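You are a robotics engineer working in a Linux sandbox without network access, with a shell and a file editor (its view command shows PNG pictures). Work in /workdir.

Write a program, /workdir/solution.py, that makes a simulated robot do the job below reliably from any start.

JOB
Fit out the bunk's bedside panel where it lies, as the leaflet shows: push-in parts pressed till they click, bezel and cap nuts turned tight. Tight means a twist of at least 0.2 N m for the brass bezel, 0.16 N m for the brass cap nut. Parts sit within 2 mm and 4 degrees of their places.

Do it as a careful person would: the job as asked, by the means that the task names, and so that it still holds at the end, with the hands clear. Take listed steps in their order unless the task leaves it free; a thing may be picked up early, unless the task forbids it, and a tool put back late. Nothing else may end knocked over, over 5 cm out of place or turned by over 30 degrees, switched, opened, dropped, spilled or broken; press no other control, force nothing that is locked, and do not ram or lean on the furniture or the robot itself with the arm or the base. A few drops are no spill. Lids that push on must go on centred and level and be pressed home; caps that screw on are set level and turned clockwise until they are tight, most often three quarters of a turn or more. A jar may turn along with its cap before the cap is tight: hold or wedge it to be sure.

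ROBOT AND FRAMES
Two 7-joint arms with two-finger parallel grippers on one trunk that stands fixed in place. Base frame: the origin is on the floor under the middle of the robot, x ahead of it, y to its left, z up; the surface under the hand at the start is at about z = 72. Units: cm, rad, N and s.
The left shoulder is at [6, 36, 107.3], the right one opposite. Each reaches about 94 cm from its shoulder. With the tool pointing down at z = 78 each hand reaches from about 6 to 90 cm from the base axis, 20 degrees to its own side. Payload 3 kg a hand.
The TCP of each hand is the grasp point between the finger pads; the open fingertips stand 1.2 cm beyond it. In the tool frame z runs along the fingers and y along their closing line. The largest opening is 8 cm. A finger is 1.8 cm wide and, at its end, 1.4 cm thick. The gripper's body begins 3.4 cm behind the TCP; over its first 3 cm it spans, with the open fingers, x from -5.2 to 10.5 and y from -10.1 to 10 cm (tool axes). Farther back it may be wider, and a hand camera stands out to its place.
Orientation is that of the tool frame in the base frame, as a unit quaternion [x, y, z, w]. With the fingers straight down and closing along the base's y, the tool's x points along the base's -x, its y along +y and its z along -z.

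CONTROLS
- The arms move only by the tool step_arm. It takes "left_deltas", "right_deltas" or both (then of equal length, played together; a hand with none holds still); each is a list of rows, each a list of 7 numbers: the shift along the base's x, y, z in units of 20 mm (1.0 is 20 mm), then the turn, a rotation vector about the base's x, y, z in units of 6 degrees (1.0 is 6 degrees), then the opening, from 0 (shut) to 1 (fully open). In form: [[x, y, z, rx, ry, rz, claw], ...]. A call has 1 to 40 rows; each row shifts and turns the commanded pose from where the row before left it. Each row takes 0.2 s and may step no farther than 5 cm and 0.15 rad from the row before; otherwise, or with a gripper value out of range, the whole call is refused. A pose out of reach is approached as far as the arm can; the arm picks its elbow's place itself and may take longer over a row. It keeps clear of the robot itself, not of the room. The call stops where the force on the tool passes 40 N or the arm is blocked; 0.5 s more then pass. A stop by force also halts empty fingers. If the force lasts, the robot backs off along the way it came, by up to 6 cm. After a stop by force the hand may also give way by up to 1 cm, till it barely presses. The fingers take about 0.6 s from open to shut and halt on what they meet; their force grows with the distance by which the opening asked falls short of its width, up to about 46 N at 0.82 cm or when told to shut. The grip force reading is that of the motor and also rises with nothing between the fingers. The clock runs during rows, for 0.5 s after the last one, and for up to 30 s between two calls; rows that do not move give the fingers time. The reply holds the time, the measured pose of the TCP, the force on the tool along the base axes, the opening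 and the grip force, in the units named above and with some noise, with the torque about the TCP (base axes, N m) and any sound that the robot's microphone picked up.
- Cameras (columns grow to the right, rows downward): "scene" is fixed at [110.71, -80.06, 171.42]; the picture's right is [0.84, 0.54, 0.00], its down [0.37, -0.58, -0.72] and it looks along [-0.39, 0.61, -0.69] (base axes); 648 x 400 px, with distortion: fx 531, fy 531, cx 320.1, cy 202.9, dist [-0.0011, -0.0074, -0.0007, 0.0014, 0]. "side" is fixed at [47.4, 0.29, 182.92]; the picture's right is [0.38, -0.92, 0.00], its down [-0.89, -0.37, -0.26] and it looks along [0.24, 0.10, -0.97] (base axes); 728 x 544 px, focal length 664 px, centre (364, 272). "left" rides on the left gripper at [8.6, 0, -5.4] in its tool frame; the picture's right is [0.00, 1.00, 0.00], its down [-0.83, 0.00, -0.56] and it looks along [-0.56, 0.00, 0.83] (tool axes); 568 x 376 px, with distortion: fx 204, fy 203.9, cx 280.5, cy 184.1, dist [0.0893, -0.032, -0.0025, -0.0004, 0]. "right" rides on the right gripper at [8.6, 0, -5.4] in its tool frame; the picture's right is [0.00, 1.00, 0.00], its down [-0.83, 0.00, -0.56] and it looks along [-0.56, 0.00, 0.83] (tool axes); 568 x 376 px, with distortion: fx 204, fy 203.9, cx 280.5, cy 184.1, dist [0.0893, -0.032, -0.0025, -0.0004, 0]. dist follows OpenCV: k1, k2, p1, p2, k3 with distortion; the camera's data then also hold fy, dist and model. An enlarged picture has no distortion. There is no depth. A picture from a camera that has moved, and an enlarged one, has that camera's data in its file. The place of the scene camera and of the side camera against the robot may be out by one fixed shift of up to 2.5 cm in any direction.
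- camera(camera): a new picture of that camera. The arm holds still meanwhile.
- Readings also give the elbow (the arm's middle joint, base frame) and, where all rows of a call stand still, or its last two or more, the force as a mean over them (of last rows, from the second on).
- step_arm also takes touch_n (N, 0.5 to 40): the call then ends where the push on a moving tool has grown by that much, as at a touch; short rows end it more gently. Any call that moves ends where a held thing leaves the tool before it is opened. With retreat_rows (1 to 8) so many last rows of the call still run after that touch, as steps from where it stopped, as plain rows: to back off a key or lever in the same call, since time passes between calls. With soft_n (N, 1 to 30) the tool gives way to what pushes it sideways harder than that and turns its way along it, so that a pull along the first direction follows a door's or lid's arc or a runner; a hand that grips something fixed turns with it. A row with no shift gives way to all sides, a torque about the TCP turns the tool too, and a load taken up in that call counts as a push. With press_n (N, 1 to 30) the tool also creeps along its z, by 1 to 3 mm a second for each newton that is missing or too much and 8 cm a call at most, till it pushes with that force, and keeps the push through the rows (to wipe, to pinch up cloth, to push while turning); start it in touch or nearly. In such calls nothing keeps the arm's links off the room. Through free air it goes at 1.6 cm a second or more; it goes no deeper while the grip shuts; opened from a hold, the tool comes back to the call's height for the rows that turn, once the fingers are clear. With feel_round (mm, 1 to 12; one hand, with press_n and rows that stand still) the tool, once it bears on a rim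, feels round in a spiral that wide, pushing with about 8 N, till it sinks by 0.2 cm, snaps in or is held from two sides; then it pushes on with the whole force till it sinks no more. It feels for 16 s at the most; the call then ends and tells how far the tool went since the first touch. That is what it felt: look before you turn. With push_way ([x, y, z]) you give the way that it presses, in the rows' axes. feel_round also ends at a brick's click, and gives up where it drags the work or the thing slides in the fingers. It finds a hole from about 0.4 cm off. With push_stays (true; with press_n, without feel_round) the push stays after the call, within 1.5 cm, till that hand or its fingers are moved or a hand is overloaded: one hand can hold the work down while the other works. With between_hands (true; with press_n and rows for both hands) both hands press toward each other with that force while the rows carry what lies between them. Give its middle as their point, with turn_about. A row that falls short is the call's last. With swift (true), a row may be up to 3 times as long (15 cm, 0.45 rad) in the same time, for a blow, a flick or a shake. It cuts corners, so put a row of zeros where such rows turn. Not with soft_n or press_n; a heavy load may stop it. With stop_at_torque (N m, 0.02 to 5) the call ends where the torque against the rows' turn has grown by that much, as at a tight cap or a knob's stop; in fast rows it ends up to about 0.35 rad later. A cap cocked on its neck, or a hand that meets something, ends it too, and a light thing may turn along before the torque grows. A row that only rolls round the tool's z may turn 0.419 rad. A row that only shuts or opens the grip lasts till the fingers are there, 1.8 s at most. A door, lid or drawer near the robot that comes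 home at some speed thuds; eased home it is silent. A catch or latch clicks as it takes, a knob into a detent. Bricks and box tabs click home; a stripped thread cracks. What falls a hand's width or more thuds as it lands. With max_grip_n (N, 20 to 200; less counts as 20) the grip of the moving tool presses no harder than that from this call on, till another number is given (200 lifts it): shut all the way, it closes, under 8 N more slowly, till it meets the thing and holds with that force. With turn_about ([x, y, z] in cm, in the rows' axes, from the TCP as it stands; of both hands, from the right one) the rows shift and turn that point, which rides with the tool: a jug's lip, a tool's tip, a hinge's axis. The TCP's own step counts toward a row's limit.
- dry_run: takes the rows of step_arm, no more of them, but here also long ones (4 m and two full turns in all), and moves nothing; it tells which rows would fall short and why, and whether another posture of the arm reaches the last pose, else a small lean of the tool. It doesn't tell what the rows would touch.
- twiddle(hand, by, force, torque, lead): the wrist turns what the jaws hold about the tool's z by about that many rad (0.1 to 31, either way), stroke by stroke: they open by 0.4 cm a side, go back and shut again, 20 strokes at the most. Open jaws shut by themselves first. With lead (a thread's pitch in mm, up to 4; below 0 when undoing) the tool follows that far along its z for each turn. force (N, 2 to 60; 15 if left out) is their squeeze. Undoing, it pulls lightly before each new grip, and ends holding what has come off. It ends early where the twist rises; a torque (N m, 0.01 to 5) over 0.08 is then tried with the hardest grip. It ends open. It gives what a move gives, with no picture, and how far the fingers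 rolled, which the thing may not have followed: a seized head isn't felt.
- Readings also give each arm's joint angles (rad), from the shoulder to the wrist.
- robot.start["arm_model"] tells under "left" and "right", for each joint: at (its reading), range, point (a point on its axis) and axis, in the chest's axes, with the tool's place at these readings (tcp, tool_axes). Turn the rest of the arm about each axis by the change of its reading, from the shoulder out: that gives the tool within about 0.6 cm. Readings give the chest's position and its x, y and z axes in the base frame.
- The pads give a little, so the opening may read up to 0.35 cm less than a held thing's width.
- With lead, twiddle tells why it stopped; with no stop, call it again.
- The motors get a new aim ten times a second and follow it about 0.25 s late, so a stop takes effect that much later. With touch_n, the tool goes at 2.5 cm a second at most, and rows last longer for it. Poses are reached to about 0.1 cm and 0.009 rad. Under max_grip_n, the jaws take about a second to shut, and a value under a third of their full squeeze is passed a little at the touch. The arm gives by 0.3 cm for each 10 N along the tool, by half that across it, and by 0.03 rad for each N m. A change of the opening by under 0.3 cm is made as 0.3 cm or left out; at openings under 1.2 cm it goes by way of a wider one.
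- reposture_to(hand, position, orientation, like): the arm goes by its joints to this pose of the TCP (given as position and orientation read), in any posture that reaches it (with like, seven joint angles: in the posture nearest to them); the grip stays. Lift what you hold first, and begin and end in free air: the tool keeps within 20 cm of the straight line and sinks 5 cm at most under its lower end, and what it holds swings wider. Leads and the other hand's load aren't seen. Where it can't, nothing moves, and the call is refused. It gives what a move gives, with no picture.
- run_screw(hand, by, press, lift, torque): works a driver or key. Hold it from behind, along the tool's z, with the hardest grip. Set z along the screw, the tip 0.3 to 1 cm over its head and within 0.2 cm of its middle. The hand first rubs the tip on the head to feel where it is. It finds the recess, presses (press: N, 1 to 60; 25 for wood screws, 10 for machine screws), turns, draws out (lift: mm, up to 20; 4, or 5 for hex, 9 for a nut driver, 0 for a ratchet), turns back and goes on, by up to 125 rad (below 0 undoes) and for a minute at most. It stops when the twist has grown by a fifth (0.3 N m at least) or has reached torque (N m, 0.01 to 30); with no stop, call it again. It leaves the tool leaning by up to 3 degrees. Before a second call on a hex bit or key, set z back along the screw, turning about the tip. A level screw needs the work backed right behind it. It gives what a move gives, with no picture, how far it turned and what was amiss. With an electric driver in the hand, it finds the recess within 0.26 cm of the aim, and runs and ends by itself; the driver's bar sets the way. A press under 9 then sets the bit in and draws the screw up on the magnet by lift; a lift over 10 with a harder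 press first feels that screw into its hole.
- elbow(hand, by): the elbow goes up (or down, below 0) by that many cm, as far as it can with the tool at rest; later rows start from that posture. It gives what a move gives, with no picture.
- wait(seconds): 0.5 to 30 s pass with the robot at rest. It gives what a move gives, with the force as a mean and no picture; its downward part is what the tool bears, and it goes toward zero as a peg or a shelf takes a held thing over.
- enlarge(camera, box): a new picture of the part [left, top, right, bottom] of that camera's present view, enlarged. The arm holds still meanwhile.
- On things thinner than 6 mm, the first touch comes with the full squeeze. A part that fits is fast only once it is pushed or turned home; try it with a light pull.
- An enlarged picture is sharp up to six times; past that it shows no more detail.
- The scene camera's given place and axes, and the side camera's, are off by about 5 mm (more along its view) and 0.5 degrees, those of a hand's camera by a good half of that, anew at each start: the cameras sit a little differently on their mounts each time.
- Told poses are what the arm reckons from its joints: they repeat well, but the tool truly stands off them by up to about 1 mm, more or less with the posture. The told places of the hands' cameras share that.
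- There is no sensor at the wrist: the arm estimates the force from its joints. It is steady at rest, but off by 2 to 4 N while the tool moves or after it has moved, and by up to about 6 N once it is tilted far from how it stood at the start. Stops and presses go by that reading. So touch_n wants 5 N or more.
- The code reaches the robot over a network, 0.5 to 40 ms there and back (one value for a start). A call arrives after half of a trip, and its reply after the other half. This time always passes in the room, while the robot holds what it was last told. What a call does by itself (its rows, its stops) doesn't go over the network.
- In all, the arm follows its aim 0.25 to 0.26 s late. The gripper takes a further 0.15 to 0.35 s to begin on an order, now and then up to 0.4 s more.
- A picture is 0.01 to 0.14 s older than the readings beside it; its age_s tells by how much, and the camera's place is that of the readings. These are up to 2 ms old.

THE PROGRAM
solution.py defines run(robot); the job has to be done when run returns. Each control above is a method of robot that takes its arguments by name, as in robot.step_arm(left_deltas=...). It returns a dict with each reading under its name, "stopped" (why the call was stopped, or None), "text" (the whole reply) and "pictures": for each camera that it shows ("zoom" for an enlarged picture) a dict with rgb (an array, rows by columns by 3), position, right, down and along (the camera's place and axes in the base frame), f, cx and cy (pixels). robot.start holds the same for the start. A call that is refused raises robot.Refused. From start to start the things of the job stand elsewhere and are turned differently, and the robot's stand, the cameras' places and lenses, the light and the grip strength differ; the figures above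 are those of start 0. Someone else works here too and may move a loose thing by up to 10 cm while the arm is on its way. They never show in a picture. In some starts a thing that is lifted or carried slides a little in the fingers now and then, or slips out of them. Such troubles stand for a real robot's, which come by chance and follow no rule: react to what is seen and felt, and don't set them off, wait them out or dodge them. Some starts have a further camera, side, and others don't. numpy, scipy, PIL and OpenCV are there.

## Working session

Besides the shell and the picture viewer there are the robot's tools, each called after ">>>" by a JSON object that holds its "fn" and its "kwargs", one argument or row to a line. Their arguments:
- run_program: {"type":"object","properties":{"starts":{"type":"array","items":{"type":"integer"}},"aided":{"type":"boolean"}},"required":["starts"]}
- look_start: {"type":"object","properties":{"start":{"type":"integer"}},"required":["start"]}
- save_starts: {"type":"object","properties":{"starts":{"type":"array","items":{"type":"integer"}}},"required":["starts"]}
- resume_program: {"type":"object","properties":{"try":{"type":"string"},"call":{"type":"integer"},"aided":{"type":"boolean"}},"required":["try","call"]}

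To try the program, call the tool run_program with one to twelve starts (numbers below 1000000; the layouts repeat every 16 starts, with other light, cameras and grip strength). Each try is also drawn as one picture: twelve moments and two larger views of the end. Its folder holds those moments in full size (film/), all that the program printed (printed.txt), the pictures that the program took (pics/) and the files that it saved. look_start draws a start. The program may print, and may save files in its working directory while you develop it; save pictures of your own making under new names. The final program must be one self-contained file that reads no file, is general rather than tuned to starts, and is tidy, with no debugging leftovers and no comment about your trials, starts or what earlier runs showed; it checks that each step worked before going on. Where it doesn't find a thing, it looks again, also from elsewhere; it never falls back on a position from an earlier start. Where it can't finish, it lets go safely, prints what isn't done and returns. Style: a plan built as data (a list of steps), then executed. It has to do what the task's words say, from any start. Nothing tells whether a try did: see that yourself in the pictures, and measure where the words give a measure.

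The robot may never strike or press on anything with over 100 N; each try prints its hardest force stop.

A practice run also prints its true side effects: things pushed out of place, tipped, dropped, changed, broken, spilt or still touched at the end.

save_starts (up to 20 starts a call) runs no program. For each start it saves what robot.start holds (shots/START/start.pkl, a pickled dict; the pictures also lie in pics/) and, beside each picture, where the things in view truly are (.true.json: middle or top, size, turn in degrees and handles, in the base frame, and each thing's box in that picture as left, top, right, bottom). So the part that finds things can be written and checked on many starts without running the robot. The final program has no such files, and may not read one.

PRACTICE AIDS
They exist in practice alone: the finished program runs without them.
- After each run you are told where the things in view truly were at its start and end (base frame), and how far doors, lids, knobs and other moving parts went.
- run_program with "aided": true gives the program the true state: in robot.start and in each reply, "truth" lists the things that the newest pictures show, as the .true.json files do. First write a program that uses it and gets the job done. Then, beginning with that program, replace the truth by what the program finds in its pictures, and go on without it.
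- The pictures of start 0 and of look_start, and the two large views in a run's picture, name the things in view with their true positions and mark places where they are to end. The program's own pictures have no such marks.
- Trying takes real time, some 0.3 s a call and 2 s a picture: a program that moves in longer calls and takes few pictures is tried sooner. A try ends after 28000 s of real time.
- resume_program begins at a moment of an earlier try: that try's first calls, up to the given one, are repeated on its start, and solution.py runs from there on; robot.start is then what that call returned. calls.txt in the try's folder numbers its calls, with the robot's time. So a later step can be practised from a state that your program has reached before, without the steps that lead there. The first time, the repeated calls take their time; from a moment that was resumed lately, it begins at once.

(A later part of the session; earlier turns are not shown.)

```bash
cd /workdir && cat src/a_geom.py src/b_parts.py src/b_plan.py
```

```text
import itertools
import re
from contextlib import suppress
from dataclasses import dataclass, field, replace
from functools import cache, cached_property

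import cv2
import numpy as np
from scipy.spatial.transform import Rotation

# ---------------------------------------------------------------- geometry

X, Y, Z = np.eye(3)


def unit(v):
    v = np.asarray(v, float)
    return v / np.maximum(np.linalg.norm(v, axis=-1, keepdims=True), 1e-12)


def norm(v):
    return np.linalg.norm(v, axis=-1)


def turn(axis, degrees):
    """The rotation matrix of a turn about an axis."""
    return cv2.Rodrigues(unit(axis) * np.radians(degrees))[0]


def rotvec(R):
    return Rotation.from_matrix(R).as_rotvec()


def pose(p=(0, 0, 0), R=np.eye(3)):
    T = np.eye(4)
    T[:3, :3], T[:3, 3] = R, p
    return T


def placed(x=0.0, y=0.0, z=0.0, yaw=0.0):
    return pose((x, y, z), turn(Z, yaw))


def inv(T):
    return pose(-T[:3, :3].T @ T[:3, 3], T[:3, :3].T)


def apply(T, points):
    """Points carried by one pose, or by each of a stack of poses."""
    points = np.asarray(points, float)
    shift = T[..., None, :3, 3] if points.ndim > 1 else T[..., :3, 3]
    return points @ np.swapaxes(T[..., :3, :3], -1, -2) + shift


def shifted(T, d):
    return pose(T[:3, 3] + d, T[:3, :3])


def raised(T, dz):
    return shifted(T, dz * Z)


def motion(twist):
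    """The pose made of a shift and a rotation vector, or a stack of them."""
    twist = np.asarray(twist, float)
    T = np.zeros(twist.shape[:-1] + (4, 4))
    T[..., :3, :3] = Rotation.from_rotvec(twist[..., 3:].reshape(-1, 3)).as_matrix().reshape(T[..., :3, :3].shape)
    T[..., :3, 3], T[..., 3, 3] = twist[..., :3], 1
    return T


def angle_between(a, b):
    return np.degrees(np.arccos(np.clip((unit(a) * unit(b)).sum(-1), -1, 1)))


def heading(v):
    return np.degrees(np.arctan2(v[..., 1], v[..., 0]))


def wrapped(degrees):
    return (degrees + 180) % 360 - 180


def grid(*axes):
    return np.stack(np.meshgrid(*axes, indexing="ij"), -1).reshape(-1, len(axes)).astype(float)


def spread(low, high, step):
    """Evenly spaced values from low to high, at most a step apart."""
    return np.linspace(low, high, int(np.ceil((high - low) / step - 1e-9)) + 1)


def fractions(length, spacing, least=1):
    n = max(least, int(length / spacing + 0.437))
    return (np.arange(n) + 0.5) / n


def along(a, b, spacing):
    t = fractions(norm(b - a), spacing)[:, None]
    return a + t * (b - a), np.tile(unit(b - a), (len(t), 1))


# ------------------------------------------------------------------ shapes

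@dataclass
class Piece:
    """A box or a round piece along z, whose half sizes may taper from z0 to z1."""
    round: bool
    centre: tuple
    z0: float
    z1: float
    low: tuple
    high: tuple
    cut: bool = False
    creases: bool = True

    def half(self, z):
        t = np.clip((z - self.z0) / (self.z1 - self.z0), 0, 1)
        return [a + (b - a) * t for a, b in zip(self.low, self.high)]

    def distance(self, P):
        x, y, z = P[..., 0] - self.centre[0], P[..., 1] - self.centre[1], P[..., 2]
        a, b = self.low if self.low == self.high else self.half(z)
        side = np.hypot(x, y) - a if self.round else np.maximum(np.abs(x) - a, np.abs(y) - b)
        return np.maximum(side, np.maximum(self.z0 - z, z - self.z1))

    def span(self, origin, ray):
        """Where rays enter the piece and where they leave it."""
        x, y, z = (origin - [*self.centre, self.z0]).T
        dx, dy, dz = ray.T
        height = self.z1 - self.z0
        slopes = [(b - a) / height for a, b in zip(self.low, self.high)]
        walls = [(-dz, z), (dz, height - z)]
        enter, leave = np.full(len(ray), -1e9), np.full(len(ray), 1e9)
        if self.round:
            r, dr = self.low[0] + slopes[0] * z, slopes[0] * dz
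            a, b, c = dx * dx + dy * dy - dr * dr + 1e-14, x * dx + y * dy - r * dr, x * x + y * y - r * r
            root = np.sqrt(np.maximum(b * b - a * c, 0))
            first, second = (-b - root) / a, (-b + root) / a
            enter = np.where((a > 0) | (dr > 0), first, enter)
            leave = np.where((a > 0) | (dr < 0), second, leave)
        else:
            for p, d, half, slope in zip((x, y), (dx, dy), self.low, slopes):
                walls += [(side * d - slope * dz, half + slope * z - side * p) for side in (1, -1)]
        for rate, room in walls:
            t = room / (rate + 1e-14)
            enter = np.where(rate <= -1e-14, np.maximum(enter, t), enter)
            leave = np.where(rate > -1e-14, np.minimum(leave, t), leave)
        return enter, leave

    def corners(self, z):
        a, b = self.half(z)
        return np.array([[a, b, z], [-a, b, z], [-a, -b, z], [a, -b, z]]) + [*self.centre, 0]

    def edges(self, spacing):
        """Points on the piece's edges with their tangents."""
        if self.round:
            for z, r in ((self.z0, self.low[0]), (self.z1, self.high[0])):
                t = 2 * np.pi * fractions(2 * np.pi * r, spacing, 12)
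                c, s = np.cos(t), np.sin(t)
                yield np.c_[r * c, r * s, 0 * t + z] + [*self.centre, 0], np.c_[-s, c, 0 * t]
        else:
            low, high = self.corners(self.z0), self.corners(self.z1)
            for i in range(4):
                for a, b in ((low[i - 1], low[i]), (high[i - 1], high[i]), (low[i], high[i])):
                    yield along(a, b, spacing)

    def limbs(self, eye, spacing):
        """Points on the two lines along which a round piece turns away from the eye."""
        r0, r1 = self.low[0], self.high[0]
        e = eye - [*self.centre, self.z0]
        c = (r0 + (r1 - r0) / (self.z1 - self.z0) * e[2]) / max(np.hypot(*e[:2]), 1e-9)
        if abs(c) < 1:
            for t in np.arctan2(e[1], e[0]) + np.arccos(c) * np.array([1, -1]):
                u = np.array([np.cos(t), np.sin(t), 0])
                yield along(r0 * u + [*self.centre, self.z0], r1 * u + [*self.centre, self.z1], spacing)


def box(sx, sy, z0, z1, at=(0, 0), foot=0.0, **kind):
    """A box; its foot is smaller than its top by `foot` on every side."""
    return Piece(False, at, z0, z1, (sx / 2 - foot, sy / 2 - foot), (sx / 2, sy / 2), **kind)


def disc(r, z0, z1, at=(0, 0), top=None, **kind):
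    top = r if top is None else top
    return Piece(True, at, z0, z1, (r, r), (top, top), **kind)


def lathe(*profile, **kind):
    return [disc(r0, z0, z1, top=r1, **kind) for (z0, r0), (z1, r1) in zip(profile, profile[1:])]


class Shape:
    """A rigid thing made of pieces that are added or cut away in their order."""

    def __init__(self, *pieces, spacing=0.2):
        self.pieces, self.spacing = pieces, spacing
        self.corners = np.vstack([p.corners(z) for p in pieces if not p.cut for z in (p.z0, p.z1)])
        self.low, self.high = self.corners.min(0), self.corners.max(0)
        self.middle = (self.low + self.high) / 2
        self.radius = norm(self.high - self.low) / 2

    @cached_property
    def creases(self):
        """Points on the shape's sharp edges, with their tangents."""
        edges = [e for p in self.pieces if p.creases for e in p.edges(self.spacing)]
        P, D = (np.vstack(part) for part in zip(*edges))
        u = unit(np.cross(D, [0.31, 0.53, 0.79]))
        t = np.linspace(0, 2 * np.pi, 36, endpoint=False)[:, None, None]
        filled = (self.distance(P + 0.02 * (np.cos(t) * u + np.sin(t) * np.cross(D, u))) < 0).mean(0)
        first = np.zeros(len(P), bool)
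        first[np.unique(np.round(P, 3) + 0.0, axis=0, return_index=True)[1]] = True
        keep = first & (abs(filled - 0.5) > 0.1) & (abs(filled - 0.5) < 0.45)
        return P[keep], D[keep]

    @cached_property
    def hull(self):
        """Points on the edges of the solid pieces."""
        return np.vstack([P for p in self.pieces if not p.cut for P, _ in p.edges(0.5)])

    def distance(self, P):
        """A signed distance to the surface, below zero inside."""
        d = np.full(P.shape[:-1], 1e3)
        for piece in self.pieces:
            d = np.maximum(d, -piece.distance(P)) if piece.cut else np.minimum(d, piece.distance(P))
        return d

    def outline(self, eye):
        """Points of all creases and limbs for an eye in the shape's frame, hidden or not."""
        limbs = [e for p in self.pieces if p.round and not p.cut for e in p.limbs(eye, self.spacing)]
        limbs = [(p, d) for p, d in limbs if np.abs(self.distance(p)).max() < 0.01]
        return [np.vstack(part) for part in zip(self.creases, *limbs)]

    def cast(self, origin, ray):
        """How far unit rays go until they meet the shape."""
        origin = np.broadcast_to(origin, ray.shape)
        to_middle = self.middle - origin
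        near = (to_middle ** 2).sum(1) - np.maximum((to_middle * ray).sum(1), 0) ** 2 < self.radius ** 2
        spans = [piece.span(origin[near], ray[near]) for piece in self.pieces]
        t = np.array([span[piece.cut] for piece, span in zip(self.pieces, spans)]) + 1e-4
        solid = np.zeros(t.shape, bool)
        for piece, (enter, leave) in zip(self.pieces, spans):
            within = (t > enter) & (t < leave)
            solid = solid & ~within if piece.cut else solid | within
        depth = np.full(len(ray), np.inf)
        depth[near] = np.where(solid & (t > 0), t, np.inf).min(0)
        return depth


@dataclass(eq=False)
class Body:
    """A shape at a pose in the base frame; the pose is None while it is not known."""
    name: str
    shape: Shape
    colour: str
    pose: np.ndarray = None

    @property
    def middle(self):
        return apply(self.pose, self.shape.middle)

    def at(self, T):
        return Body(self.name, self.shape, self.colour, T)

    def cast(self, origin, ray):
        return self.shape.cast(apply(inv(self.pose), origin), ray @ self.pose[:3, :3])


def apart(a, b):
    """How far two bodies are from each other, seen from above."""
    here, there = (apply(body.pose, body.shape.hull[::3])[:, :2] for body in (a, b))
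    return norm(here[:, None] - there).min()


# ---------------------------------------------- the things of the job, in cm

LAMP_AT, SWITCH_AT = (5.0, 10.5), (5.5, -9.0)
MORTISES_AT = (-6.75, 15.0), (-6.75, -5.0)
PEG_HOLES_AT = (-6.2, -10.0), (-6.2, -15.0)
POCKETS = (-3.02, 1.6, 2.4), (-0.21, 2.0, 2.0), (2.9, 2.38, 2.38)
PANEL_HEIGHT = 3.15


def bore(r, z0, z1, at=(0, 0), lead=0.1):
    """A round hole with a lead-in at its top."""
    return [disc(r, z0, z1 - lead, at, cut=True), disc(r, z1 - lead, z1, at, r + lead, cut=True, creases=False)]


def pin(z0, z1, at=(0, 0)):
    return [disc(0.3, z0, z1 - 0.08, at), disc(0.3, z1 - 0.08, z1, at, 0.22)]


def insert(sx, sy, *more):
    return Shape(box(sx, sy, 0, 0.12, foot=0.12), box(sx, sy, 0.12, 2.9), *more, spacing=0.1)


PANEL = Shape(box(22, 36, -1.9, 0), *bore(2.33, -1.9, 0, LAMP_AT), box(3.54, 9.34, -1.9, 0, SWITCH_AT, cut=True),
              *[box(3.65, 1.045, -1.4, 0, at, cut=True) for at in MORTISES_AT],
              *[piece for at in PEG_HOLES_AT for piece in bore(0.61, -1.4, 0, at)], spacing=0.25)
JIG = Shape(box(25, 4.4, 0, 2.2, (0, 17.4)), box(25, 4.4, 0, 2.2, (0, -17.4)), spacing=1)
RACK = Shape(box(12, 21, 0, 1.9), spacing=0.5)
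RACK_SLOTS = {"left ledge bracket": placed(-3, 5, 1.9, -90), "right ledge bracket": placed(-3, -5, 1.9, -90),
              "ledge board": placed(4.5, 0, 0.4, -90)}
BLOCK = Shape(box(5, 9, 0, 1.8), *bore(0.64, 0.4, 1.8, (0, 2.4)), *bore(0.64, 0.4, 1.8, (0, -2.4)))
LEAFLET = Shape(Piece(False, (14.1, 0), 0, 26.5, (14.1, 21.25), (0.05, 21.25)), spacing=1)


@dataclass(eq=False)
class Kind:
    """What a part looks like, how it can lie and how it can be held."""
    shape: Shape
    colour: str
    ups: list           # the directions of its own that can point up when it lies; the usual one first
    pinches: list       # (closing line, points for the TCP), with the widest opening where that is limited
    round: bool = False
    alike: list = field(default_factory=list)     # turns after which it fits just as well
    mistakes: list = field(default_factory=list)  # motions after which it only looks nearly the same

    @cached_property
    def rests(self):
        """Its poses on a surface at height 0, with its middle over the origin."""
        rests = []
        for up in unit(self.ups):
            R = turn(np.cross(up, Z) if abs(up[2]) < 1 else X, angle_between(up, Z))
            x, y, _ = R @ self.shape.middle
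            rests.append(pose((-x, -y, -(self.shape.hull @ up).min()), R))
        return rests


def turned(shape, colour, heights, ups, offsets=(0, 0.6), end_offsets=(0, 0.4, 0.8)):
    pinches = [(Y, grid(offsets, [0], heights)), (Z, grid(end_offsets, [0], [shape.middle[2]]))]
    return Kind(shape, colour, ups, pinches, round=True)


def boxy(shape, colour, ups, mistakes=()):
    offsets = np.array([-0.9, -0.45, 0, 0.45, 0.9])
    heights = [1.45, 1.8, 2.3, 2.8, 3.3]
    pinches = [(Y, grid(offsets, [0], heights)), (X, grid([0], offsets, heights)),
               (Z, grid(offsets, offsets, [shape.middle[2]]))]
    return Kind(shape, colour, ups, pinches, mistakes=mistakes)


def bracket(side):
    shape = Shape(box(1.0, 3.6, -1.4, -1.25, foot=0.12), box(1.0, 3.6, -1.25, 0), box(1.8, 6.5, 0, 5),
                  box(0.7, 1.09, 0, 5, (0.55 * side, -2), cut=True), disc(0.3, 5, 7, (0, 2)))
    pinches = [(X, grid([0], [-0.4, 0.4], [2.5, 3.8, 4.5])), (Y, grid([-0.85, 0, 0.85], [0], [2.5, 3.8, 4.5]))]
    return Kind(shape, "wood", [Z, X, -X, Y, -Y], pinches)


def holed(top, *pieces, depth, room):
    holes = [box(a + room, b + room, top - depth, top, (x, 0), cut=True) for x, a, b in POCKETS]
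    return Shape(*pieces, *holes)


def flipped(z):
    return pose(2 * z * Z, turn(X, 180))


HALF_TURN = [placed(yaw=180)]
KINDS = {
    "light can": turned(
        Shape(disc(2.18, 0, 0.12, top=2.3), disc(2.3, 0.12, 2.4), disc(2.85, 2.4, 2.7), disc(2.3, 2.7, 3.8),
              disc(2.12, 2.0, 3.7, cut=True, creases=False), disc(2.12, 3.7, 3.8, cut=True)),
        "black", [1.4, 1.9, 2.5, 3.0, 3.5, 3.8, 4.1], [Z, -Z, (1, 0, 0.24)]),
    "lamp module": turned(
        Shape(*lathe((0, 1.88), (0.12, 2.0), (2.66, 2.0), (2.78, 1.88)), disc(1.6, 2.78, 2.805), disc(0.68, 2.805, 2.83)),
        "metal", [-0.2, 0.6, 1.4, 2.0, 2.6, 3.1], [Z, -Z, X]),
    "opal lens": turned(
        Shape(disc(2.3, 0, 1.11), disc(2.3, 1.11, 1.3, top=0.8, creases=False), disc(2.12, 0, 0.8, cut=True)),
        "white", [-0.6, -0.3, 0.55, 1.4, 1.55, 1.7], [Z, -Z, X]),
    "brass bezel": turned(
        Shape(disc(2.9, 0, 2.62), disc(2.9, 2.62, 2.97, top=2.7), disc(2.45, 0, 2.7, cut=True),
              disc(1.89, 2.7, 2.97, cut=True)),
        "brass", [0.4, 1.2, 1.8, 2.3], [Z, -Z, X]),
    "dimmer knob": turned(
        Shape(disc(1.1, 0, 1.37), disc(1.1, 1.37, 1.57, top=0.98), disc(0.3, 0, 1.0, cut=True), spacing=0.1),
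        "black", [-0.2, 0.15, 0.8, 1.4, 1.7], [Z, -Z, X]),
    "brass cap nut": turned(
        Shape(disc(0.8, 0, 0.39), disc(1.25, 0.39, 1.39),
              *lathe((1.39, 1.25), (1.62, 0.95), (1.76, 0.55), (1.8, 0.15), creases=False),
              disc(0.31, 0, 1.2, cut=True), spacing=0.1),
        "brass", [0.0, 0.35, 0.9, 1.4, 1.7], [Z, -Z, X]),
    "peg": turned(
        Shape(disc(0.48, 0, 0.12, top=0.6, creases=False), disc(0.6, 0.12, 1.4), disc(0.9, 1.4, 1.8, top=0.88),
              *lathe((1.8, 0.88), (2.4, 0.68), (3.2, 0.6), (4.2, 0.53), (5.4, 0.53), creases=False),
              disc(0.53, 5.4, 5.7, top=1.1, creases=False), disc(1.1, 5.7, 6.2),
              *lathe((6.2, 1.1), (6.47, 0.78), (6.6, 0.35), creases=False), spacing=0.12),
        "brown", [4.0, 5.9, 6.3], [(1, 0, 0.05), Z], (0, 0.45, 0.7, 0.95), (0.5, 0.8, 1.05)),
    "rocker insert": boxy(
        insert(1.6, 2.4, box(1.17, 1.8, 2.9, 3.13), Piece(False, (0, 0), 2.96, 3.13, (0.585, 0), (0.585, 0.9), cut=True)),
        "white", [X, Z, -Z, Y], [flipped(1.5)]),
    "charging insert": boxy(
        insert(2.0, 2.0, *[box(0.93, 0.33, 2.87, 2.9, (0, y), cut=True) for y in (-0.4, 0.4)]),
        "blue", [X, Z, -Z, Y], [flipped(1.45), placed(yaw=90)]),
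    "dimmer insert": boxy(
        insert(2.36, 2.36, *pin(2.9, 3.9)), "black", [X, Z], [flipped(1.45)]),
    "mounting frame": Kind(
        holed(3.4, box(9.3, 3.5, 0, 0.12, foot=0.12), box(9.3, 3.5, 0.12, 2.65),
              box(10.6, 4.4, 2.65, 3.4), depth=2.0, room=0.05),
        "orange", [Z, -Z, (0, 1, 0.17), (0, -1, 0.17), (1, 0, 0.245), (-1, 0, 0.245)],
        [(Y, grid([-3.5, -1.5, 0, 1.5, 3.5], [0], [0.4, 1.5, 2.4, 3.2, 4.05])),
         (Z, grid([-1.6, 1.3], [-1.5, 0, 1.5], [1.7])), (X, grid([4.7], [-0.3, -0.15, 0, 0.15, 0.3], [3.6, 3.9]), 0.7)]),
    "switch cover": Kind(
        holed(1.17, box(11.6, 5.2, 0, 1.17), box(10.75, 4.55, 0, 0.89, cut=True), depth=0.28, room=0.17),
        "brass", [Z, -Z, X, -X],
        [(Y, grid([-3.5, -1.5, 0, 1.5, 3.5], [0], [-0.6, -0.3, 1.4, 1.55, 1.7])),
         (X, grid([5.0], [-0.3, -0.15, 0, 0.15, 0.3], [1.45, 1.7]), 0.7)]),
    "left ledge bracket": bracket(1),
    "right ledge bracket": bracket(-1),
    "ledge board": Kind(
        Shape(box(19.3, 1.0, 0, 5.0), spacing=0.25), "wood", [Z, Y, X],
        [(Y, grid([-7, -2.5, 0, 2.5, 7], [0], [2.5, 3.5, 4.3])), (Z, grid([-7, 0, 7], [-1.15, -0.9, 0.9, 1.15], [2.5]))],
        alike=HALF_TURN),
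    "book bar": Kind(
        Shape(box(22.4, 1.8, 0, 1.0), *bore(0.34, 0, 1, (10, 0)), *bore(0.34, 0, 1, (-10, 0))),
        "brown", [Z, Y],
        [(Y, grid([-5, -3, 0, 3, 5], [0], [-0.4, 0.5, 1.4, 1.6])), (Z, grid([-3, 0, 3], [-0.7, 0, 0.7], [0.5]))],
        alike=HALF_TURN),
}


# ----------------------------------------------------------------- the plan

@dataclass
class Step:
    """One part to fit. Poses and points are in the panel's frame, whose origin is the middle of its top."""
    part: str
    seat: np.ndarray    # the part's pose when it is home
    travel: float       # how far it goes from first entering until it is home
    how: str = "click"  # "click", "lay" or "screw"
    hold: float = 0.0   # how far it has to be in before it may be let go
    press: tuple = None  # its height where fingertips can press it home, and their opening for that
    torque: float = 0.0
    pitch: float = 0.0  # mm


def seat(at, z, dx=0.0, dy=0.0):
    return placed(at[0] + dx, at[1] + dy, z, -90)


PLAN = [
    Step("mounting frame", seat(SWITCH_AT, -2.65), 2.65, hold=1.2, press=(3.4, 2.4)),
    Step("light can", seat(LAMP_AT, -2.4), 2.4, hold=1.2, press=(3.8, 3.0)),
    Step("rocker insert", seat(SWITCH_AT, -1.25, dy=3.02), 2.0, hold=1.0, press=(2.9, 0)),
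    Step("charging insert", seat(SWITCH_AT, -1.25, dy=0.21), 2.0, hold=1.0, press=(2.9, 0)),
    Step("dimmer insert", seat(SWITCH_AT, -1.25, dy=-2.9), 2.0, hold=1.0, press=(2.9, 1.25)),
    Step("lamp module", seat(LAMP_AT, -0.4), 1.8, hold=1.0, press=(2.8, 0)),
    Step("switch cover", seat(SWITCH_AT, 0.0), 0.9, hold=0.5, press=(1.17, 2.9)),
    Step("opal lens", seat(LAMP_AT, 1.6), 0.8, "lay", hold=0.4, press=(1.3, 0)),
    Step("dimmer knob", seat(SWITCH_AT, 1.7, dy=-2.9), 0.95, hold=0.5, press=(1.57, 0)),
    Step("brass bezel", seat(LAMP_AT, 0.3), 2.4, "screw", hold=2.1, torque=0.2, pitch=2.0),
    Step("left ledge bracket", seat(MORTISES_AT[0], 0.0), 1.4, hold=0.9, press=(5, 0)),
    Step("right ledge bracket", seat(MORTISES_AT[1], 0.0), 1.4, hold=0.9, press=(5, 0)),
    Step("ledge board", seat((-8.75, 5.0), 0.0), 5.0, "lay", hold=3.0, press=(5, 0)),
    Step("book bar", seat((-4.75, 5.0), 5.0), 2.0, "lay", hold=1.2, press=(1.0, 0)),
    Step("brass cap nut", seat(MORTISES_AT[0], 6.0, dx=2.0), 1.0, "screw", hold=0.27, torque=0.16, pitch=1.0),
    Step("brass cap nut", seat(MORTISES_AT[1], 6.0, dx=2.0), 1.0, "screw", hold=0.27, torque=0.16, pitch=1.0),
    Step("peg", seat(PEG_HOLES_AT[0], -1.4), 1.4, hold=0.8, press=(6.6, 0)),
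    Step("peg", seat(PEG_HOLES_AT[1], -1.4), 1.4, hold=0.8, press=(6.6, 0)),
]
```

```bash
cd /workdir && cat src/c_vision.py
```

```text
# ------------------------------------------------------------------ seeing

MOUNT = pose((8.6, 0, -5.4), np.array([Y, unit([-0.8276, 0, -0.5614]), unit([-0.5614, 0, 0.8276])]).T)
FINGER = [(Shape(box(1.9, 1.55, -0.7, 1.25)), pose((0, 0.72, 0))),
          (Shape(box(2.2, 1.15, -1.4, 1.2)), pose((0, 1.65, -1.55), turn(X, 29))),
          (Shape(box(2.4, 2.0, -3.6, -2.2)), pose((0, 1.95, 0)))]
PALM = Shape(box(4.6, 20.4, -10.5, -3.3))

# Log of red to green, of blue to green and of green, against the table's: the mean, then the spread.
HUES = {"table": ((0.0, 0.0, -0.1), (0.04, 0.035, 0.5)), "black": ((0.15, 0.12, -0.8), (0.05, 0.05, 0.5)),
        "white": ((0.16, 0.08, 0.5), (0.05, 0.05, 0.35)), "wood": ((0.3, -0.14, 0.3), (0.05, 0.05, 0.4)),
        "brown": ((0.37, -0.03, -0.15), (0.06, 0.05, 0.35)), "brass": ((0.33, -0.65, 0.0), (0.1, 0.25, 0.6)),
        "orange": ((0.8, -0.45, -0.3), (0.2, 0.25, 0.6)), "blue": ((-0.15, 0.5, -0.4), (0.13, 0.16, 0.6))}
# How far a hue in the picture speaks for a thing of a colour; hues that are not named speak against it.
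SHOWS = {"black": {"black": 1, "white": -0.3}, "white": {"white": 1, "black": 0.2},
         "metal": {"white": 1, "brass": 1, "wood": 0.5, "black": 0.2, "table": -0.1},
         "wood": {"wood": 1, "brown": 0.3, "brass": 0}, "brown": {"brown": 1, "wood": -0.2, "black": -0.3},
         "brass": {"brass": 1, "wood": 0.3, "white": 0}, "orange": {"orange": 1, "brown": 0},
         "blue": {"blue": 1, "black": 0}, "table": {"table": 1},
         "rack": {"black": 1, "wood": 0.3, "brown": 0.3, "white": 0, "brass": 0},
         "panel": {"wood": 1, "white": 0, "brown": 0, "brass": 0},
         "paper": {"white": 1, "wood": 0.5, "black": 0.5, "brown": 0.3, "brass": 0.3}}
SPEAKS = {colour: np.array([hues.get(hue, -1) for hue in HUES], np.float32) for colour, hues in SHOWS.items()}


def camera_pose(picture):
    axes = np.array([picture["right"], picture["down"], picture["along"]]).T
    return pose(picture["position"], Rotation.from_matrix(axes).as_matrix())


def sample(image, uv):
    uv = uv.astype(np.float32)
    return cv2.remap(image, uv[..., 0], uv[..., 1], cv2.INTER_LINEAR, borderMode=cv2.BORDER_REPLICATE)


class View:
    """A picture of a hand's camera, with the place of the hand and of its fingers."""

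    def __init__(self, picture, arm):
        self.arm, self.rgb, self.focal = arm, picture["rgb"], picture["f"]
        self.centre = np.array([picture["cx"] - 0.5, picture["cy"]])
        self.size = np.array(self.rgb.shape[1::-1])
        self.tool = shifted(camera_pose(picture) @ inv(MOUNT), arm.told_offset)
        sides = [self.tool @ pose(R=turn(Z, a)) @ pose(arm.opening / 2 * Y) for a in (0, 180)]
        self.hand = [Body("hand", shape, "hand", side @ T) for side in sides for shape, T in FINGER]
        self.hand.append(Body("hand", PALM, "hand", self.tool))

    @property
    def camera(self):
        return self.tool @ self.arm.mount

    @property
    def eye(self):
        return self.camera[:3, 3]

    def pixel(self, P):
        """The pixels of points given in the camera's frame."""
        return P[..., :2] / np.maximum(P[..., 2:], 0.1) * self.focal + self.centre

    def project(self, P):
        return self.pixel(apply(inv(self.camera), P))

    def within(self, uv, margin=4):
        return ((uv > margin) & (uv < self.size - 1 - margin)).all(-1)

    def rays(self, uv):
        return unit(np.c_[(uv - self.centre) / self.focal, np.ones(len(uv))]) @ self.camera[:3, :3].T

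    def on_level(self, uv, z):
        """Where the rays of pixels meet a height."""
        rays = self.rays(np.atleast_2d(uv))
        return self.eye + rays * (z - self.eye[2]) / np.minimum(rays[:, 2:], -1e-3)

    def scale(self, P):
        """Pixels to the centimetre at a point."""
        return self.focal / max(apply(inv(self.camera), P)[2], 3.0)

    def sees(self, P, bodies):
        """Which points lie in the picture with nothing before them."""
        seen = self.within(self.project(P))
        rays, reach = unit(P - self.eye), norm(P - self.eye)
        for body in [*bodies, *self.hand]:
            if seen.any():
                seen[seen] = body.cast(self.eye, rays[seen]) > reach[seen] - 0.05
        return seen

    @cached_property
    def levels(self):
        """The picture at full, half, quarter and eighth size."""
        images = [self.rgb.astype(np.float32)]
        for _ in range(3):
            images.append(cv2.pyrDown(images[-1]))
        return [cv2.GaussianBlur(images[0], (0, 0), 1.0), *images[1:]]

    @cached_property
    def grain(self):
        """The steps in colour that noise and texture alone make, at each level."""
        return [0.5 + np.median(norm(image[1:] - image[:-1])) for image in self.levels]

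    @cached_property
    def flows(self):
        """How clearly an edge runs at each pixel, as a vector of twice the angle of its normal."""
        flows = []
        for image, grain in zip(self.levels, self.grain):
            gy, gx = np.gradient(image, axis=(0, 1))
            flow = np.dstack([(gx * gx - gy * gy).sum(2), (2 * gx * gy).sum(2)])
            flow /= (gx * gx + gy * gy).sum(2, keepdims=True) + (4 * grain) ** 2
            flows.append(cv2.GaussianBlur(flow, (0, 0), 0.7))
        return flows

    @cached_property
    def hues(self):
        """How likely each hue is at each pixel of the half-size picture."""
        r, g, b = np.moveaxis(np.log((self.levels[1] / self.arm.table_rgb + 0.07) / 1.07), 2, 0)
        features = np.dstack([r - g, b - g, g])
        odds = np.dstack([(1 + (((features - mean) / sigma) ** 2).sum(2) / 6) ** -4.5 / np.prod(sigma)
                          for mean, sigma in HUES.values()])
        return (odds / odds.sum(2, keepdims=True)).astype(np.float32)

    def seek(self, uv, normal, blur):
        """For points on edges: how far along its normal each finds an edge, and how clear that is."""
        level = int(np.clip(np.log2(blur / 2.5), 0, 3))
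        size, steps = 2 ** level, np.arange(-2.5 * blur / 2 ** level - 1.5, 2.5 * blur / 2 ** level + 1.6, 0.5)
        line = uv[:, None] / size + steps[:, None] * normal[:, None]
        tangent = normal[:, None, ::-1] * [1, -1]
        profile = sum(sample(self.levels[level], line + k * tangent) for k in (-2, -1, 0, 1, 2)) / 5
        slope = norm(profile[:, 2:] - profile[:, :-2])
        before, here, after, steps = slope[:, :-2], slope[:, 1:-1], slope[:, 2:], steps[2:-2]
        peaks = here * (here >= before) * (here > after)
        best = np.arange(len(uv)), np.argmax(np.sqrt(peaks) * np.exp(-0.5 * (steps * size / blur) ** 2), 1)
        bend = np.minimum(before[best] - 2 * here[best] + after[best], -1e-6)
        offset = size * (steps[best[1]] + np.clip(0.25 * (before[best] - after[best]) / bend, -0.5, 0.5))
        return offset, np.clip((peaks[best] / self.grain[level] - 1.0) / 2.5, 0, 1)


class Edges:
    """The edges of some bodies that a view should show, in the camera's frame."""

    def __init__(self, view, bodies, others):
        points, tangents = [], []
        for body in bodies:
            P, D = body.shape.outline(apply(inv(body.pose), view.eye))
            points.append(apply(body.pose, P))
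            tangents.append(D @ body.pose[:3, :3].T * body.shape.spacing)
        P, D = np.vstack(points), np.vstack(tangents)
        seen = view.sees(P, [*bodies, *others])
        self.view, self.points, self.ends = view, P[seen], P[seen] + 0.01 * D[seen]

    def project(self, to_camera):
        """Pixels, normals and lengths in the picture."""
        uv = self.view.pixel(apply(to_camera, self.points))
        step = self.view.pixel(apply(to_camera, self.ends)) - uv
        return uv, unit(step[..., ::-1] * [-1, 1]), 100 * norm(step)


@dataclass
class Fit:
    """How bodies have to move to lie on the edges in some pictures, and how well they then do."""
    move: np.ndarray
    twist: np.ndarray
    length: float       # pixels of edge that should show
    found: float        # pixels of edge that do
    doubt: np.ndarray   # what is left of the spread of the twist

    @property
    def quality(self):
        return self.found / (self.length + 20)

    @property
    def evidence(self):
        return self.found - 0.35 * self.length


def twist_spread(shift, degrees):
    return np.r_[np.broadcast_to(shift, 3), np.radians(np.broadcast_to(degrees, 3))] + 1e-6


class Fitter:
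    """Moves bodies together, by a twist in a given frame, until their edges lie on those of the pictures.

    With twelve spreads instead of six, the camera's mount is fitted as well.
    """

    def __init__(self, views, bodies, others, frame, sigma):
        self.views, self.bodies, self.others, self.frame, self.sigma = views, bodies, others, frame, sigma
        self.scale = max(view.scale(frame[:3, 3]) for view in views)
        self.lever = min(max(body.shape.radius for body in bodies), 12.0)

    def move(self, twist):
        return self.frame @ motion(twist[..., :6]) @ inv(self.frame)

    def to_camera(self, view, twist, since):
        camera = view.camera @ motion(twist[6:]) if len(self.sigma) > 6 else view.camera
        return inv(camera) @ self.move(twist) @ inv(self.move(since))

    def edges(self, twist):
        bodies = [body.at(self.move(twist) @ body.pose) for body in self.bodies]
        return [e for e in (Edges(view, bodies, self.others) for view in self.views) if len(e.points)]

    def unsure(self, sigma):
        """How many pixels edges may be off at such a spread."""
        return self.scale * np.hypot(sigma[:3].max(), 0.7 * self.lever * sigma[3:6].max())

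    def settle(self, twist, blur):
        """Least squares on the nearest edges, looked for ever more narrowly."""
        blurs = np.r_[np.geomspace(np.clip(blur, 2, 30), 1.5, 7), 1.5, 1.5]
        steps = 1e-4 * np.eye(len(twist))
        for i, blur in enumerate(blurs):
            if i % 3 == 0:
                since, edges = twist, self.edges(twist)
            normal, side, length, found = np.diag(self.sigma ** -2), -twist / self.sigma ** 2, 0, 0
            for edge in edges:
                uv, n, pixels = edge.project(self.to_camera(edge.view, twist, since))
                offset, clear = edge.view.seek(uv, n, blur)
                moved = np.array([self.to_camera(edge.view, twist + step, since) for step in steps])
                J = ((edge.view.pixel(apply(moved, edge.points)) - uv) * n).sum(2) / 1e-4
                weight = clear * np.minimum(pixels / (3 * blur), 1) / (1 + (offset / (0.7 * blur)) ** 2) ** 2
                weight *= 60 / (60 + weight.sum())  # errors along one edge are not independent
                normal = normal + J * weight @ J.T / blur ** 2
                side = side + J @ (weight * offset) / blur ** 2
                length += pixels.sum()
                found += (pixels * clear * np.exp(-0.5 * (offset / 1.3) ** 2)).sum()
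            twist = twist + np.linalg.solve(normal, side)
        return Fit(self.move(twist), twist, length, found, np.sqrt(np.diag(np.linalg.inv(normal))))

    def flow(self, edges, twists, blur):
        """How well the edges run along those of the pictures for each of many twists."""
        level, total = int(np.clip(np.log2(blur / 1.5), 0, 3)), 0
        for edge in edges:
            to_camera = inv(edge.view.camera)
            _, n, pixels = edge.project(to_camera)
            some = slice(None, None, len(n) // 200 + 1)
            uv = edge.view.pixel(apply(to_camera @ self.move(twists), edge.points[some]))
            wanted = np.c_[n[:, 0] ** 2 - n[:, 1] ** 2, 2 * n[:, 0] * n[:, 1]] * pixels[:, None]
            total = total + (sample(edge.view.flows[level], uv / 2 ** level) * wanted[some]).sum((1, 2))
        return total + np.zeros(len(twists))

    def guesses(self, count=3):
        """The most promising of many twists drawn from the spread."""
        random, edges = np.random.default_rng(0), self.edges(np.zeros(6))
        blur, sigma = self.unsure(self.sigma) / 3, self.sigma * 1.3
        twists = random.normal(size=(1500, 6)) * sigma
        scores, best = self.flow(edges, twists, blur), []
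        for _ in range(count):
            twist = twists[np.argmax(scores)]
            scores[norm((twists - twist)[:, :3] / sigma[:3]) < 0.7] = -np.inf
            for shrink in (3, 6):
                near = twist + random.normal(size=(250, 6)) * sigma / shrink
                twist = near[np.argmax(self.flow(edges, near, blur * 2 / shrink))]
            best.append(twist)
        return best

    def best(self):
        blur = self.unsure(self.sigma)
        fits = [self.settle(np.zeros(len(self.sigma)), blur)]
        if len(self.sigma) == 6 and blur > 3:
            fits += [self.settle(twist, blur / 4) for twist in self.guesses()]
        return max(fits, key=lambda fit: fit.evidence - 0.01 * fit.length * ((fit.twist / self.sigma) ** 2).sum() / 2)
```

```bash
cd /workdir && cat src/d_world.py
```

```text
# --------------------------------------------------- what is known to be where

@dataclass(eq=False)
class Part(Body):
    kind: Kind = None
    step: Step = None  # the step of the plan in which it was fitted
    doubts: float = 0.0  # how much speaks for each of the ways in which it may have been mistaken
    failures: list = field(default_factory=list)  # the tool's poses in which gripping it failed
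    last_seen: np.ndarray = None
    examined: bool = False  # whether its pose was found from several sides

    @property
    def fitted(self):
        return self.step is not None

    def forget(self):
        if self.pose is not None:
            self.last_seen, self.pose, self.doubts, self.examined = self.middle, None, 0.0, False


class World:
    def __init__(self):
        self.table_z = 72.0
        self.panel = Body("panel", PANEL, "panel")
        self.leaflet = Body("leaflet", LEAFLET, "paper")
        self.rack, self.block = Body("rack", RACK, "rack"), Body("peg block", BLOCK, "black")
        self.jig = Body("jig", JIG, "black")
        self.parts = [Part(step.part, KINDS[step.part].shape, KINDS[step.part].colour, kind=KINDS[step.part])
                      for step in PLAN]

    @property
    def fixtures(self):
        return [b for b in (self.panel, self.jig, self.rack, self.block, self.leaflet) if b.pose is not None]

    def bodies(self, but=()):
        return [b for b in self.fixtures + self.parts if b.pose is not None and b not in but]

    def loose(self, name=None):
        return [p for p in self.parts if not p.fitted and name in (None, p.name)]

    def set_panel(self, T):
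        self.panel.pose, self.jig.pose = T, raised(T, -PANEL_HEIGHT)
        self.table_z = self.jig.pose[2, 3]


class Scan:
    """A view held against the bodies that are known: what it shows that they do not explain."""

    def __init__(self, view, world, but=()):
        self.view, self.world, self.known = view, world, world.bodies(but)
        rows, columns = view.hues.shape[:2]
        self.uv = 2 * grid(range(rows), range(columns))[:, ::-1]
        rays = view.rays(self.uv)
        depths = np.array([(world.table_z - view.eye[2]) / np.minimum(rays[:, 2], -1e-3)]
                          + [body.cast(view.eye, rays) for body in self.known + view.hand])
        self.depth = depths.min(0).reshape(rows, columns).astype(np.float32)
        self.hits = view.eye + self.depth[..., None] * rays.reshape(rows, columns, 3)
        label = depths.argmin(0).reshape(rows, columns)
        colours = ["table"] + [body.colour for body in self.known + view.hand]
        pixels = view.focal / np.median(self.depth) / 2
        self.kernel = np.ones((2 * int(0.2 * pixels + 1) + 1,) * 2, np.uint8)
        self.blind = self.grown(label > len(self.known))
        expected = np.zeros(view.hues.shape, bool)
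        for colour in set(colours) - {"hand"}:
            expected |= self.grown(np.equal(colours, colour)[label])[..., None] & (SPEAKS[colour] > 0)
        for i, body in enumerate(self.known, 1):
            if body is world.leaflet:
                self.blind |= self.grown(label == i)
            if body is world.panel:
                walls = (label == i) & (self.hits[..., 2] < body.pose[2, 3] - 0.15)
                self.blind |= walls
                expected[self.stray_edges(~self.grown(self.grown(walls | (label != i))))] = False
        self.odd = view.hues * ~expected * ~self.blind[..., None]
        self.open_table = label == 0

    def stray_edges(self, plain):
        """The patches between edges that show on a plain surface: something lies there, though of the same colour."""
        edges = self.grown(plain & (norm(self.view.flows[1]) > 0.5)).astype(np.uint8)
        for outline in cv2.findContours(edges, cv2.RETR_EXTERNAL, cv2.CHAIN_APPROX_SIMPLE)[0]:
            cv2.fillConvexPoly(edges, cv2.convexHull(outline), 1)
        return plain & (edges > 0)

    def grown(self, mask):
        return cv2.dilate(mask.astype(np.uint8), self.kernel) > 0

    @cached_property
    def on_table(self):
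        """The pixels that show the table or what stands on it."""
        x, y = self.hits[..., 0], self.hits[..., 1]
        green = (self.view.hues[..., 0] > 0.8) & (x > 35) & (x < 120) & (abs(y) < 90) & ~self.blind
        _, label, stats, _ = cv2.connectedComponentsWithStats(green.astype(np.uint8), connectivity=4)
        large = green & (stats[label, cv2.CC_STAT_AREA] > 0.1 * stats[1:, cv2.CC_STAT_AREA].max(initial=0))
        mask = (~self.open_table).astype(np.uint8)
        if large.any():
            cv2.fillConvexPoly(mask, cv2.convexHull(cv2.findNonZero(large.astype(np.uint8))), 1)
        return cv2.erode(mask, np.ones((3, 3), np.uint8)) > 0

    def blobs(self, colours):
        """Unexplained patches that things of these colours could make, the largest first."""
        found = []
        for hue in {hue for colour in colours for hue in np.flatnonzero(SPEAKS[colour] == 1)[:1]}:
            mask = (self.odd[..., hue] > 0.5) & self.on_table
            closed = cv2.morphologyEx(mask.astype(np.uint8), cv2.MORPH_CLOSE, self.kernel)
            label = cv2.connectedComponents(closed)[1]
            for i in np.unique(label[cv2.erode(closed, None) > 0]):  # thinner ones are fringes along edges
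                where = (label == i) & mask
                area = ((2 * self.depth[where] / self.view.focal) ** 2).sum()
                if area > 0.9:
                    found.append(Blob(hue, area, self.uv[where.ravel()], self.hits[where]))
        return sorted(found, key=lambda blob: -blob.area)

    def silhouette(self, body, count=700):
        """Points that fill a body's outline, points just around it, and the area that each stands for."""
        uv = self.view.project(apply(body.pose, body.shape.corners))
        step = np.sqrt(np.prod(np.ptp(uv, axis=0)) / count)
        us, vs = (np.arange(low - 2 * step, high + 2 * step, step) for low, high in zip(uv.min(0), uv.max(0)))
        rays = self.view.rays(grid(us, vs))
        depth = body.cast(self.view.eye, rays).reshape(len(us), len(vs)).astype(np.float32)
        inside = np.isfinite(depth)
        beside = cv2.erode(np.minimum(depth, 1e4), np.ones((5, 5), np.uint8))
        around = (beside < 1e3) & (cv2.dilate(inside.astype(np.uint8), np.ones((3, 3), np.uint8)) == 0)
        return (self.view.eye + rays[inside.ravel()] * depth[inside, None],
                self.view.eye + rays[around.ravel()] * beside[around, None],
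                (step / self.view.scale(body.middle)) ** 2)

    def support(self, colour):
        """For each pixel: how it speaks for a thing of that colour, how much of it is new, and its depth."""
        speaks = SPEAKS[colour]
        new = self.odd @ np.maximum(speaks, 0) * self.on_table
        return np.dstack([new + self.view.hues @ np.minimum(speaks, 0) * ~self.blind, new, self.depth])

    def read(self, support, P):
        """For points that nothing known hides: how their pixels speak for a thing, and how much of them is new."""
        uv = self.view.project(P)
        speaks, new, depth = np.moveaxis(sample(support, uv / 2), 2, 0)
        seen = self.view.within(uv, 0) & (norm(P - self.view.eye) < depth + 0.3)
        return speaks * seen, new * seen, seen

    def cover(self, body, support, shifts=np.zeros((1, 3)), count=700):
        """For each shift of a body: the area that speaks for it, the area in sight, and the whole area."""
        inside, around, area = self.silhouette(body, count)
        speaks, new, seen = self.read(support, np.vstack([inside, around])[None] + shifts[:, None])
        n = len(inside)
        score = speaks[:, :n].sum(1) - 0.5 * new[:, n:].sum(1)
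        return score * area, seen[:, :n].sum(1) * area, n * area

    def shows(self, part):
        """Whether a part is at its place, or None where too little of that place is in sight."""
        if not self.view.within(self.view.project(part.middle)):
            return None
        inside = self.silhouette(part)[0]
        seen = self.view.sees(inside, [body for body in self.known if body is not part])
        if seen.mean() < 0.7:
            return None
        speaks = self.view.hues @ np.maximum(SPEAKS[part.colour], 0)
        return sample(speaks, self.view.project(inside[seen])[None] / 2).mean() > 0.2


@dataclass
class Blob:
    hue: int
    area: float
    uv: np.ndarray
    behind: np.ndarray  # the points of the known surfaces that its pixels hide

    @property
    def middle(self):
        return self.behind.mean(0)

    def levels(self, world):
        """The heights of the surfaces that it may lie on."""
        tops = [world.panel.pose[2, 3]] + [b.pose[2, 3] + b.shape.high[2] for b in (world.rack, world.block)]
        shares = [(np.abs(self.behind[:, 2] - z) < 0.03).mean() for z in tops]
        return [z for z, share in zip([*tops, world.table_z], [*shares, 1.2 - sum(shares)]) if share > 0.3]


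@dataclass
class Match:
    name: str
    pose: np.ndarray
    score: float
    cover: float = 0.0
    quality: float = 0.0
    in_sight: float = 0.0

    @property
    def good(self):
        return self.quality > 0.4 and self.cover > (0.1 if self.quality > 0.7 else 0.25) and self.in_sight > 0.55


def best_of(matches):
    return max(matches, key=lambda match: match.score, default=None)


def settle_lying(views, body, others, shift=0.2, degrees=3.0, lift=0.04, lean=0.3):
    """Fits a body that lies on a level surface."""
    frame = pose(body.middle)
    return Fitter(views, [body], others, frame, twist_spread((shift, shift, lift), (lean, lean, degrees))).best()


def candidates(scan, blob, name):
    """The best few ways in which a kind of part covers a blob."""
    kind, view = KINDS[name], scan.view
    support, found = scan.support(kind.colour), []
    for z, (i, rest) in itertools.product(blob.levels(scan.world), enumerate(kind.rests)):
        spots = view.on_level(blob.uv, z + apply(rest, kind.shape.middle)[2])[:, :2]
        centre = spots.mean(0)
        reach = np.clip(np.ptp(spots, axis=0) / 2 - 0.3 * kind.shape.radius, 0.8, 5)
        step = max(0.27, np.sqrt(np.prod(reach) / 40))
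        shifts = grid(*[spread(-r, r, step) for r in reach], [0])
        spins = kind.round and abs(rest[2, 2]) > 0.99
        yaws = [0] if spins else np.arange(0, 360, 15 if kind.shape.radius < 4 else 6)
        ways = []
        for yaw in yaws:
            body = Body(name, kind.shape, kind.colour, placed(*centre, z, yaw) @ rest)
            scores = scan.cover(body, support, shifts, 250)[0]
            ways.append((scores.max(), yaw, shifted(body.pose, shifts[scores.argmax()])))
        for _ in range(4):
            if ways:
                score, yaw, T = max(ways, key=lambda way: way[0])
                found.append(Match(name, T, score))
                ways = [way for way in ways if abs(wrapped(way[1] - yaw)) > 60]
    return found


def judged(scans, name, T, *spreads):
    """A kind of part fitted by its edges from a pose on, with a score of edges and colour together."""
    kind, views = KINDS[name], [scan.view for scan in scans]
    body = Body(name, kind.shape, kind.colour, T)
    fit = settle_lying(views, body, scans[0].known, *spreads)
    body.pose = fit.move @ T
    area, seen, whole = np.mean([np.hstack(scan.cover(body, scan.support(kind.colour))) for scan in scans], 0)
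    usual = angle_between(body.pose[2, :3], kind.rests[0][2, :3]) < 20
    score = fit.evidence / sum(view.scale(body.middle) for view in views) + 1.5 * area + 1.0 * usual
    return Match(name, body.pose, score, area / (seen + 0.1), fit.quality, seen / (whole + 0.1))


def identify(scan, blob, names):
    """The kind of part and the pose that explain a blob best."""
    found = [match for name in names if SPEAKS[KINDS[name].colour][blob.hue] == 1
             for match in candidates(scan, blob, name)]
    tried = []
    for match in sorted(found, key=lambda match: -match.score):
        first = all(other.name != match.name for other in tried)
        if match.score > 0.4 and len(tried) < 14 and (first or match.score > 0.7 * tried[0].score):
            tried.append(match)
    return best_of(judged([scan], match.name, match.pose, 0.25, 5.0) for match in tried)


DIRECTIONS = Rotation.random(300, 0).apply(Z)


@cache
def sketches(shape, count=64):
    """For eyes in many directions: points on the edges that they see, and the stretch of edge that each stands for."""
    found = []
    for eye in shape.middle + 17 * DIRECTIONS:
        P, D = shape.outline(eye)
        seen = np.flatnonzero(shape.cast(eye, unit(P - eye)) > norm(P - eye) - 0.05)
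        some = seen[(fractions(count, 1) * len(seen)).astype(int)]
        found.append([P[some], D[some] * shape.spacing * len(seen) / count])
    return np.swapaxes(found, 0, 1)


class Search:
    """Looks in several views for a part that may lie or lean in any way near a spot."""
    CELLS = 72

    def __init__(self, scans, part, spot, heights):
        self.scans, self.part, self.spot, self.heights = scans, part, spot, heights
        shape, reach, self.random = part.shape, part.shape.radius + 4, np.random.default_rng(0)
        inner = self.random.uniform(shape.low, shape.high, (2000, 3))
        self.points = np.vstack([inner[shape.distance(inner) < 0][:50], self.random.choice(shape.hull, 70)])
        self.corner, self.cell = spot - reach, 2 * reach / self.CELLS
        P = self.corner + self.cell * grid(*[range(self.CELLS)] * 3).reshape(-1, self.CELLS, 3)
        votes = [scan.read(scan.support(part.colour), P)[0] for scan in scans]
        votes = np.where(heights.over(heights.exact, P) < -0.1, -1, (np.mean(votes, 0) + np.min(votes, 0)) / 2)
        self.votes, self.cells = votes.reshape([self.CELLS] * 3), P[votes >= votes.max() - 0.4 * abs(votes.max())]

    def rate(self, poses, blur):
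        """How well the colours, and the edges to within so many centimetres, bear out each pose."""
        shape = self.part.shape
        cells = np.clip(np.rint((apply(poses, self.points) - self.corner) / self.cell).astype(int), 0, self.CELLS - 1)
        total = 1.5 * shape.radius * self.votes[cells[..., 0], cells[..., 1], cells[..., 2]].mean(-1)
        for view in (scan.view for scan in self.scans):
            to_camera = inv(view.camera) @ poses
            eyes = np.linalg.inv(to_camera)[:, :3, 3] - shape.middle
            P, D = sketches(shape)[:, (eyes @ DIRECTIONS.T).argmax(1)]
            uv, scale = view.pixel(apply(to_camera, P)), view.scale(self.spot)
            u, v = np.moveaxis(view.pixel(apply(to_camera, P + 0.1 * D)) - uv, -1, 0)
            level = int(np.clip(np.log2(blur * scale), 0, 3))
            flow = sample(view.flows[level], uv / 2 ** level)
            along_edges = (flow[..., 0] * (v * v - u * u) - flow[..., 1] * 2 * u * v) / (u * u + v * v + 1e-12)
            lengths = np.minimum(10 * np.hypot(u, v) / scale, norm(D))
            total += ((along_edges * view.within(uv) - 0.25) * lengths).sum(1) / len(self.scans)
        return total

    def throws(self, count):
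        """Poses in which the part touches down on the cells that speak for it, half of them as it rests on a level."""
        kind, random = self.part.kind, self.random
        poses = motion(np.c_[np.zeros((count, 3)), Rotation.random(count, 0).as_rotvec()])
        spins = motion(random.uniform(0, 2 * np.pi, (count // 2, 1)) * np.r_[0, 0, 0, Z])
        poses[::2] = spins @ random.choice(kind.rests, count // 2)
        poses[:, :3, 3] = random.choice(self.cells, (count, 2)).mean(1) - poses[:, :3, :3] @ kind.shape.middle
        poses[:, 2, 3] -= np.sort(self.heights.over(self.heights.exact, apply(poses, kind.shape.hull[::3])))[:, 1]
        return poses

    def refined(self, poses, blur):
        """The best pose that comes of the best of these by ever smaller random steps."""
        shape, centre = self.part.shape, pose(self.part.shape.middle)
        poses = poses[np.argsort(-self.rate(poses, blur))[:60]]
        for size in np.geomspace(1, 0.2, 10):
            twists = self.random.normal(size=(len(poses), 24, 6)) * size * twist_spread(blur, 25 / (1 + shape.radius))
            near = poses[:, None] @ centre @ motion(twists * (np.arange(24) > 0)[:, None]) @ inv(centre)
            rates = self.rate(near.reshape(-1, 4, 4), blur * size).reshape(len(poses), -1)
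            poses = near[np.arange(len(poses)), rates.argmax(1)][np.argsort(-rates.max(1))[:len(poses) * 7 // 8]]
        return poses[0]

    def best(self, *hints):
        """The best match, after a search with each side of the part up."""
        part, poses = self.part, self.throws(24000)
        sides, blur = (poses[:, 2, :3] @ np.c_[np.eye(3), -np.eye(3)]).argmax(1), min(0.1 * part.shape.radius, 0.4)
        guesses = [self.refined(poses[sides == side], blur) for side in range(6)]
        best = best_of(judged(self.scans, part.name, T, 0.1, 3, 0.1, 3) for T in [*hints, *guesses])
        middle = pose(part.shape.middle)
        turns = [middle @ pose(R=turn(axis, 180)) @ inv(middle) for axis in (X, Y, Z)] + part.kind.mistakes
        return best_of([best, *(judged(self.scans, part.name, best.pose @ T, 0.1, 2, 0.1, 2) for T in turns)])


def find_large(scans, body, z, xs, ys, yaws):
    """The pose within these bounds at which the outline of a large body takes in most of its colour."""
    supports = [cv2.pyrDown(scan.support(body.colour)[..., 0]) for scan in scans]

    def taken_in(place):
        corners, total = apply(placed(*place[:2], z, place[2]), body.shape.corners), 0
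        for scan, support in zip(scans, supports):
            outline = cv2.convexHull(np.clip(4 * scan.view.project(corners), -1e5, 1e5).astype(np.int32))
            total += np.vdot(cv2.fillConvexPoly(np.zeros_like(support), outline, 1, shift=4), support)
        return total

    best = max(grid(spread(*xs, 2), spread(*ys, 2), spread(*yaws, 6)), key=taken_in)
    for size in (1, 1, 0.5, 0.5, 0.25):
        best = max(best + size * grid([0, -1, 1], [0, -1, 1], [0, -3, 3]), key=taken_in)
    return placed(*best[:2], z, best[2])
```

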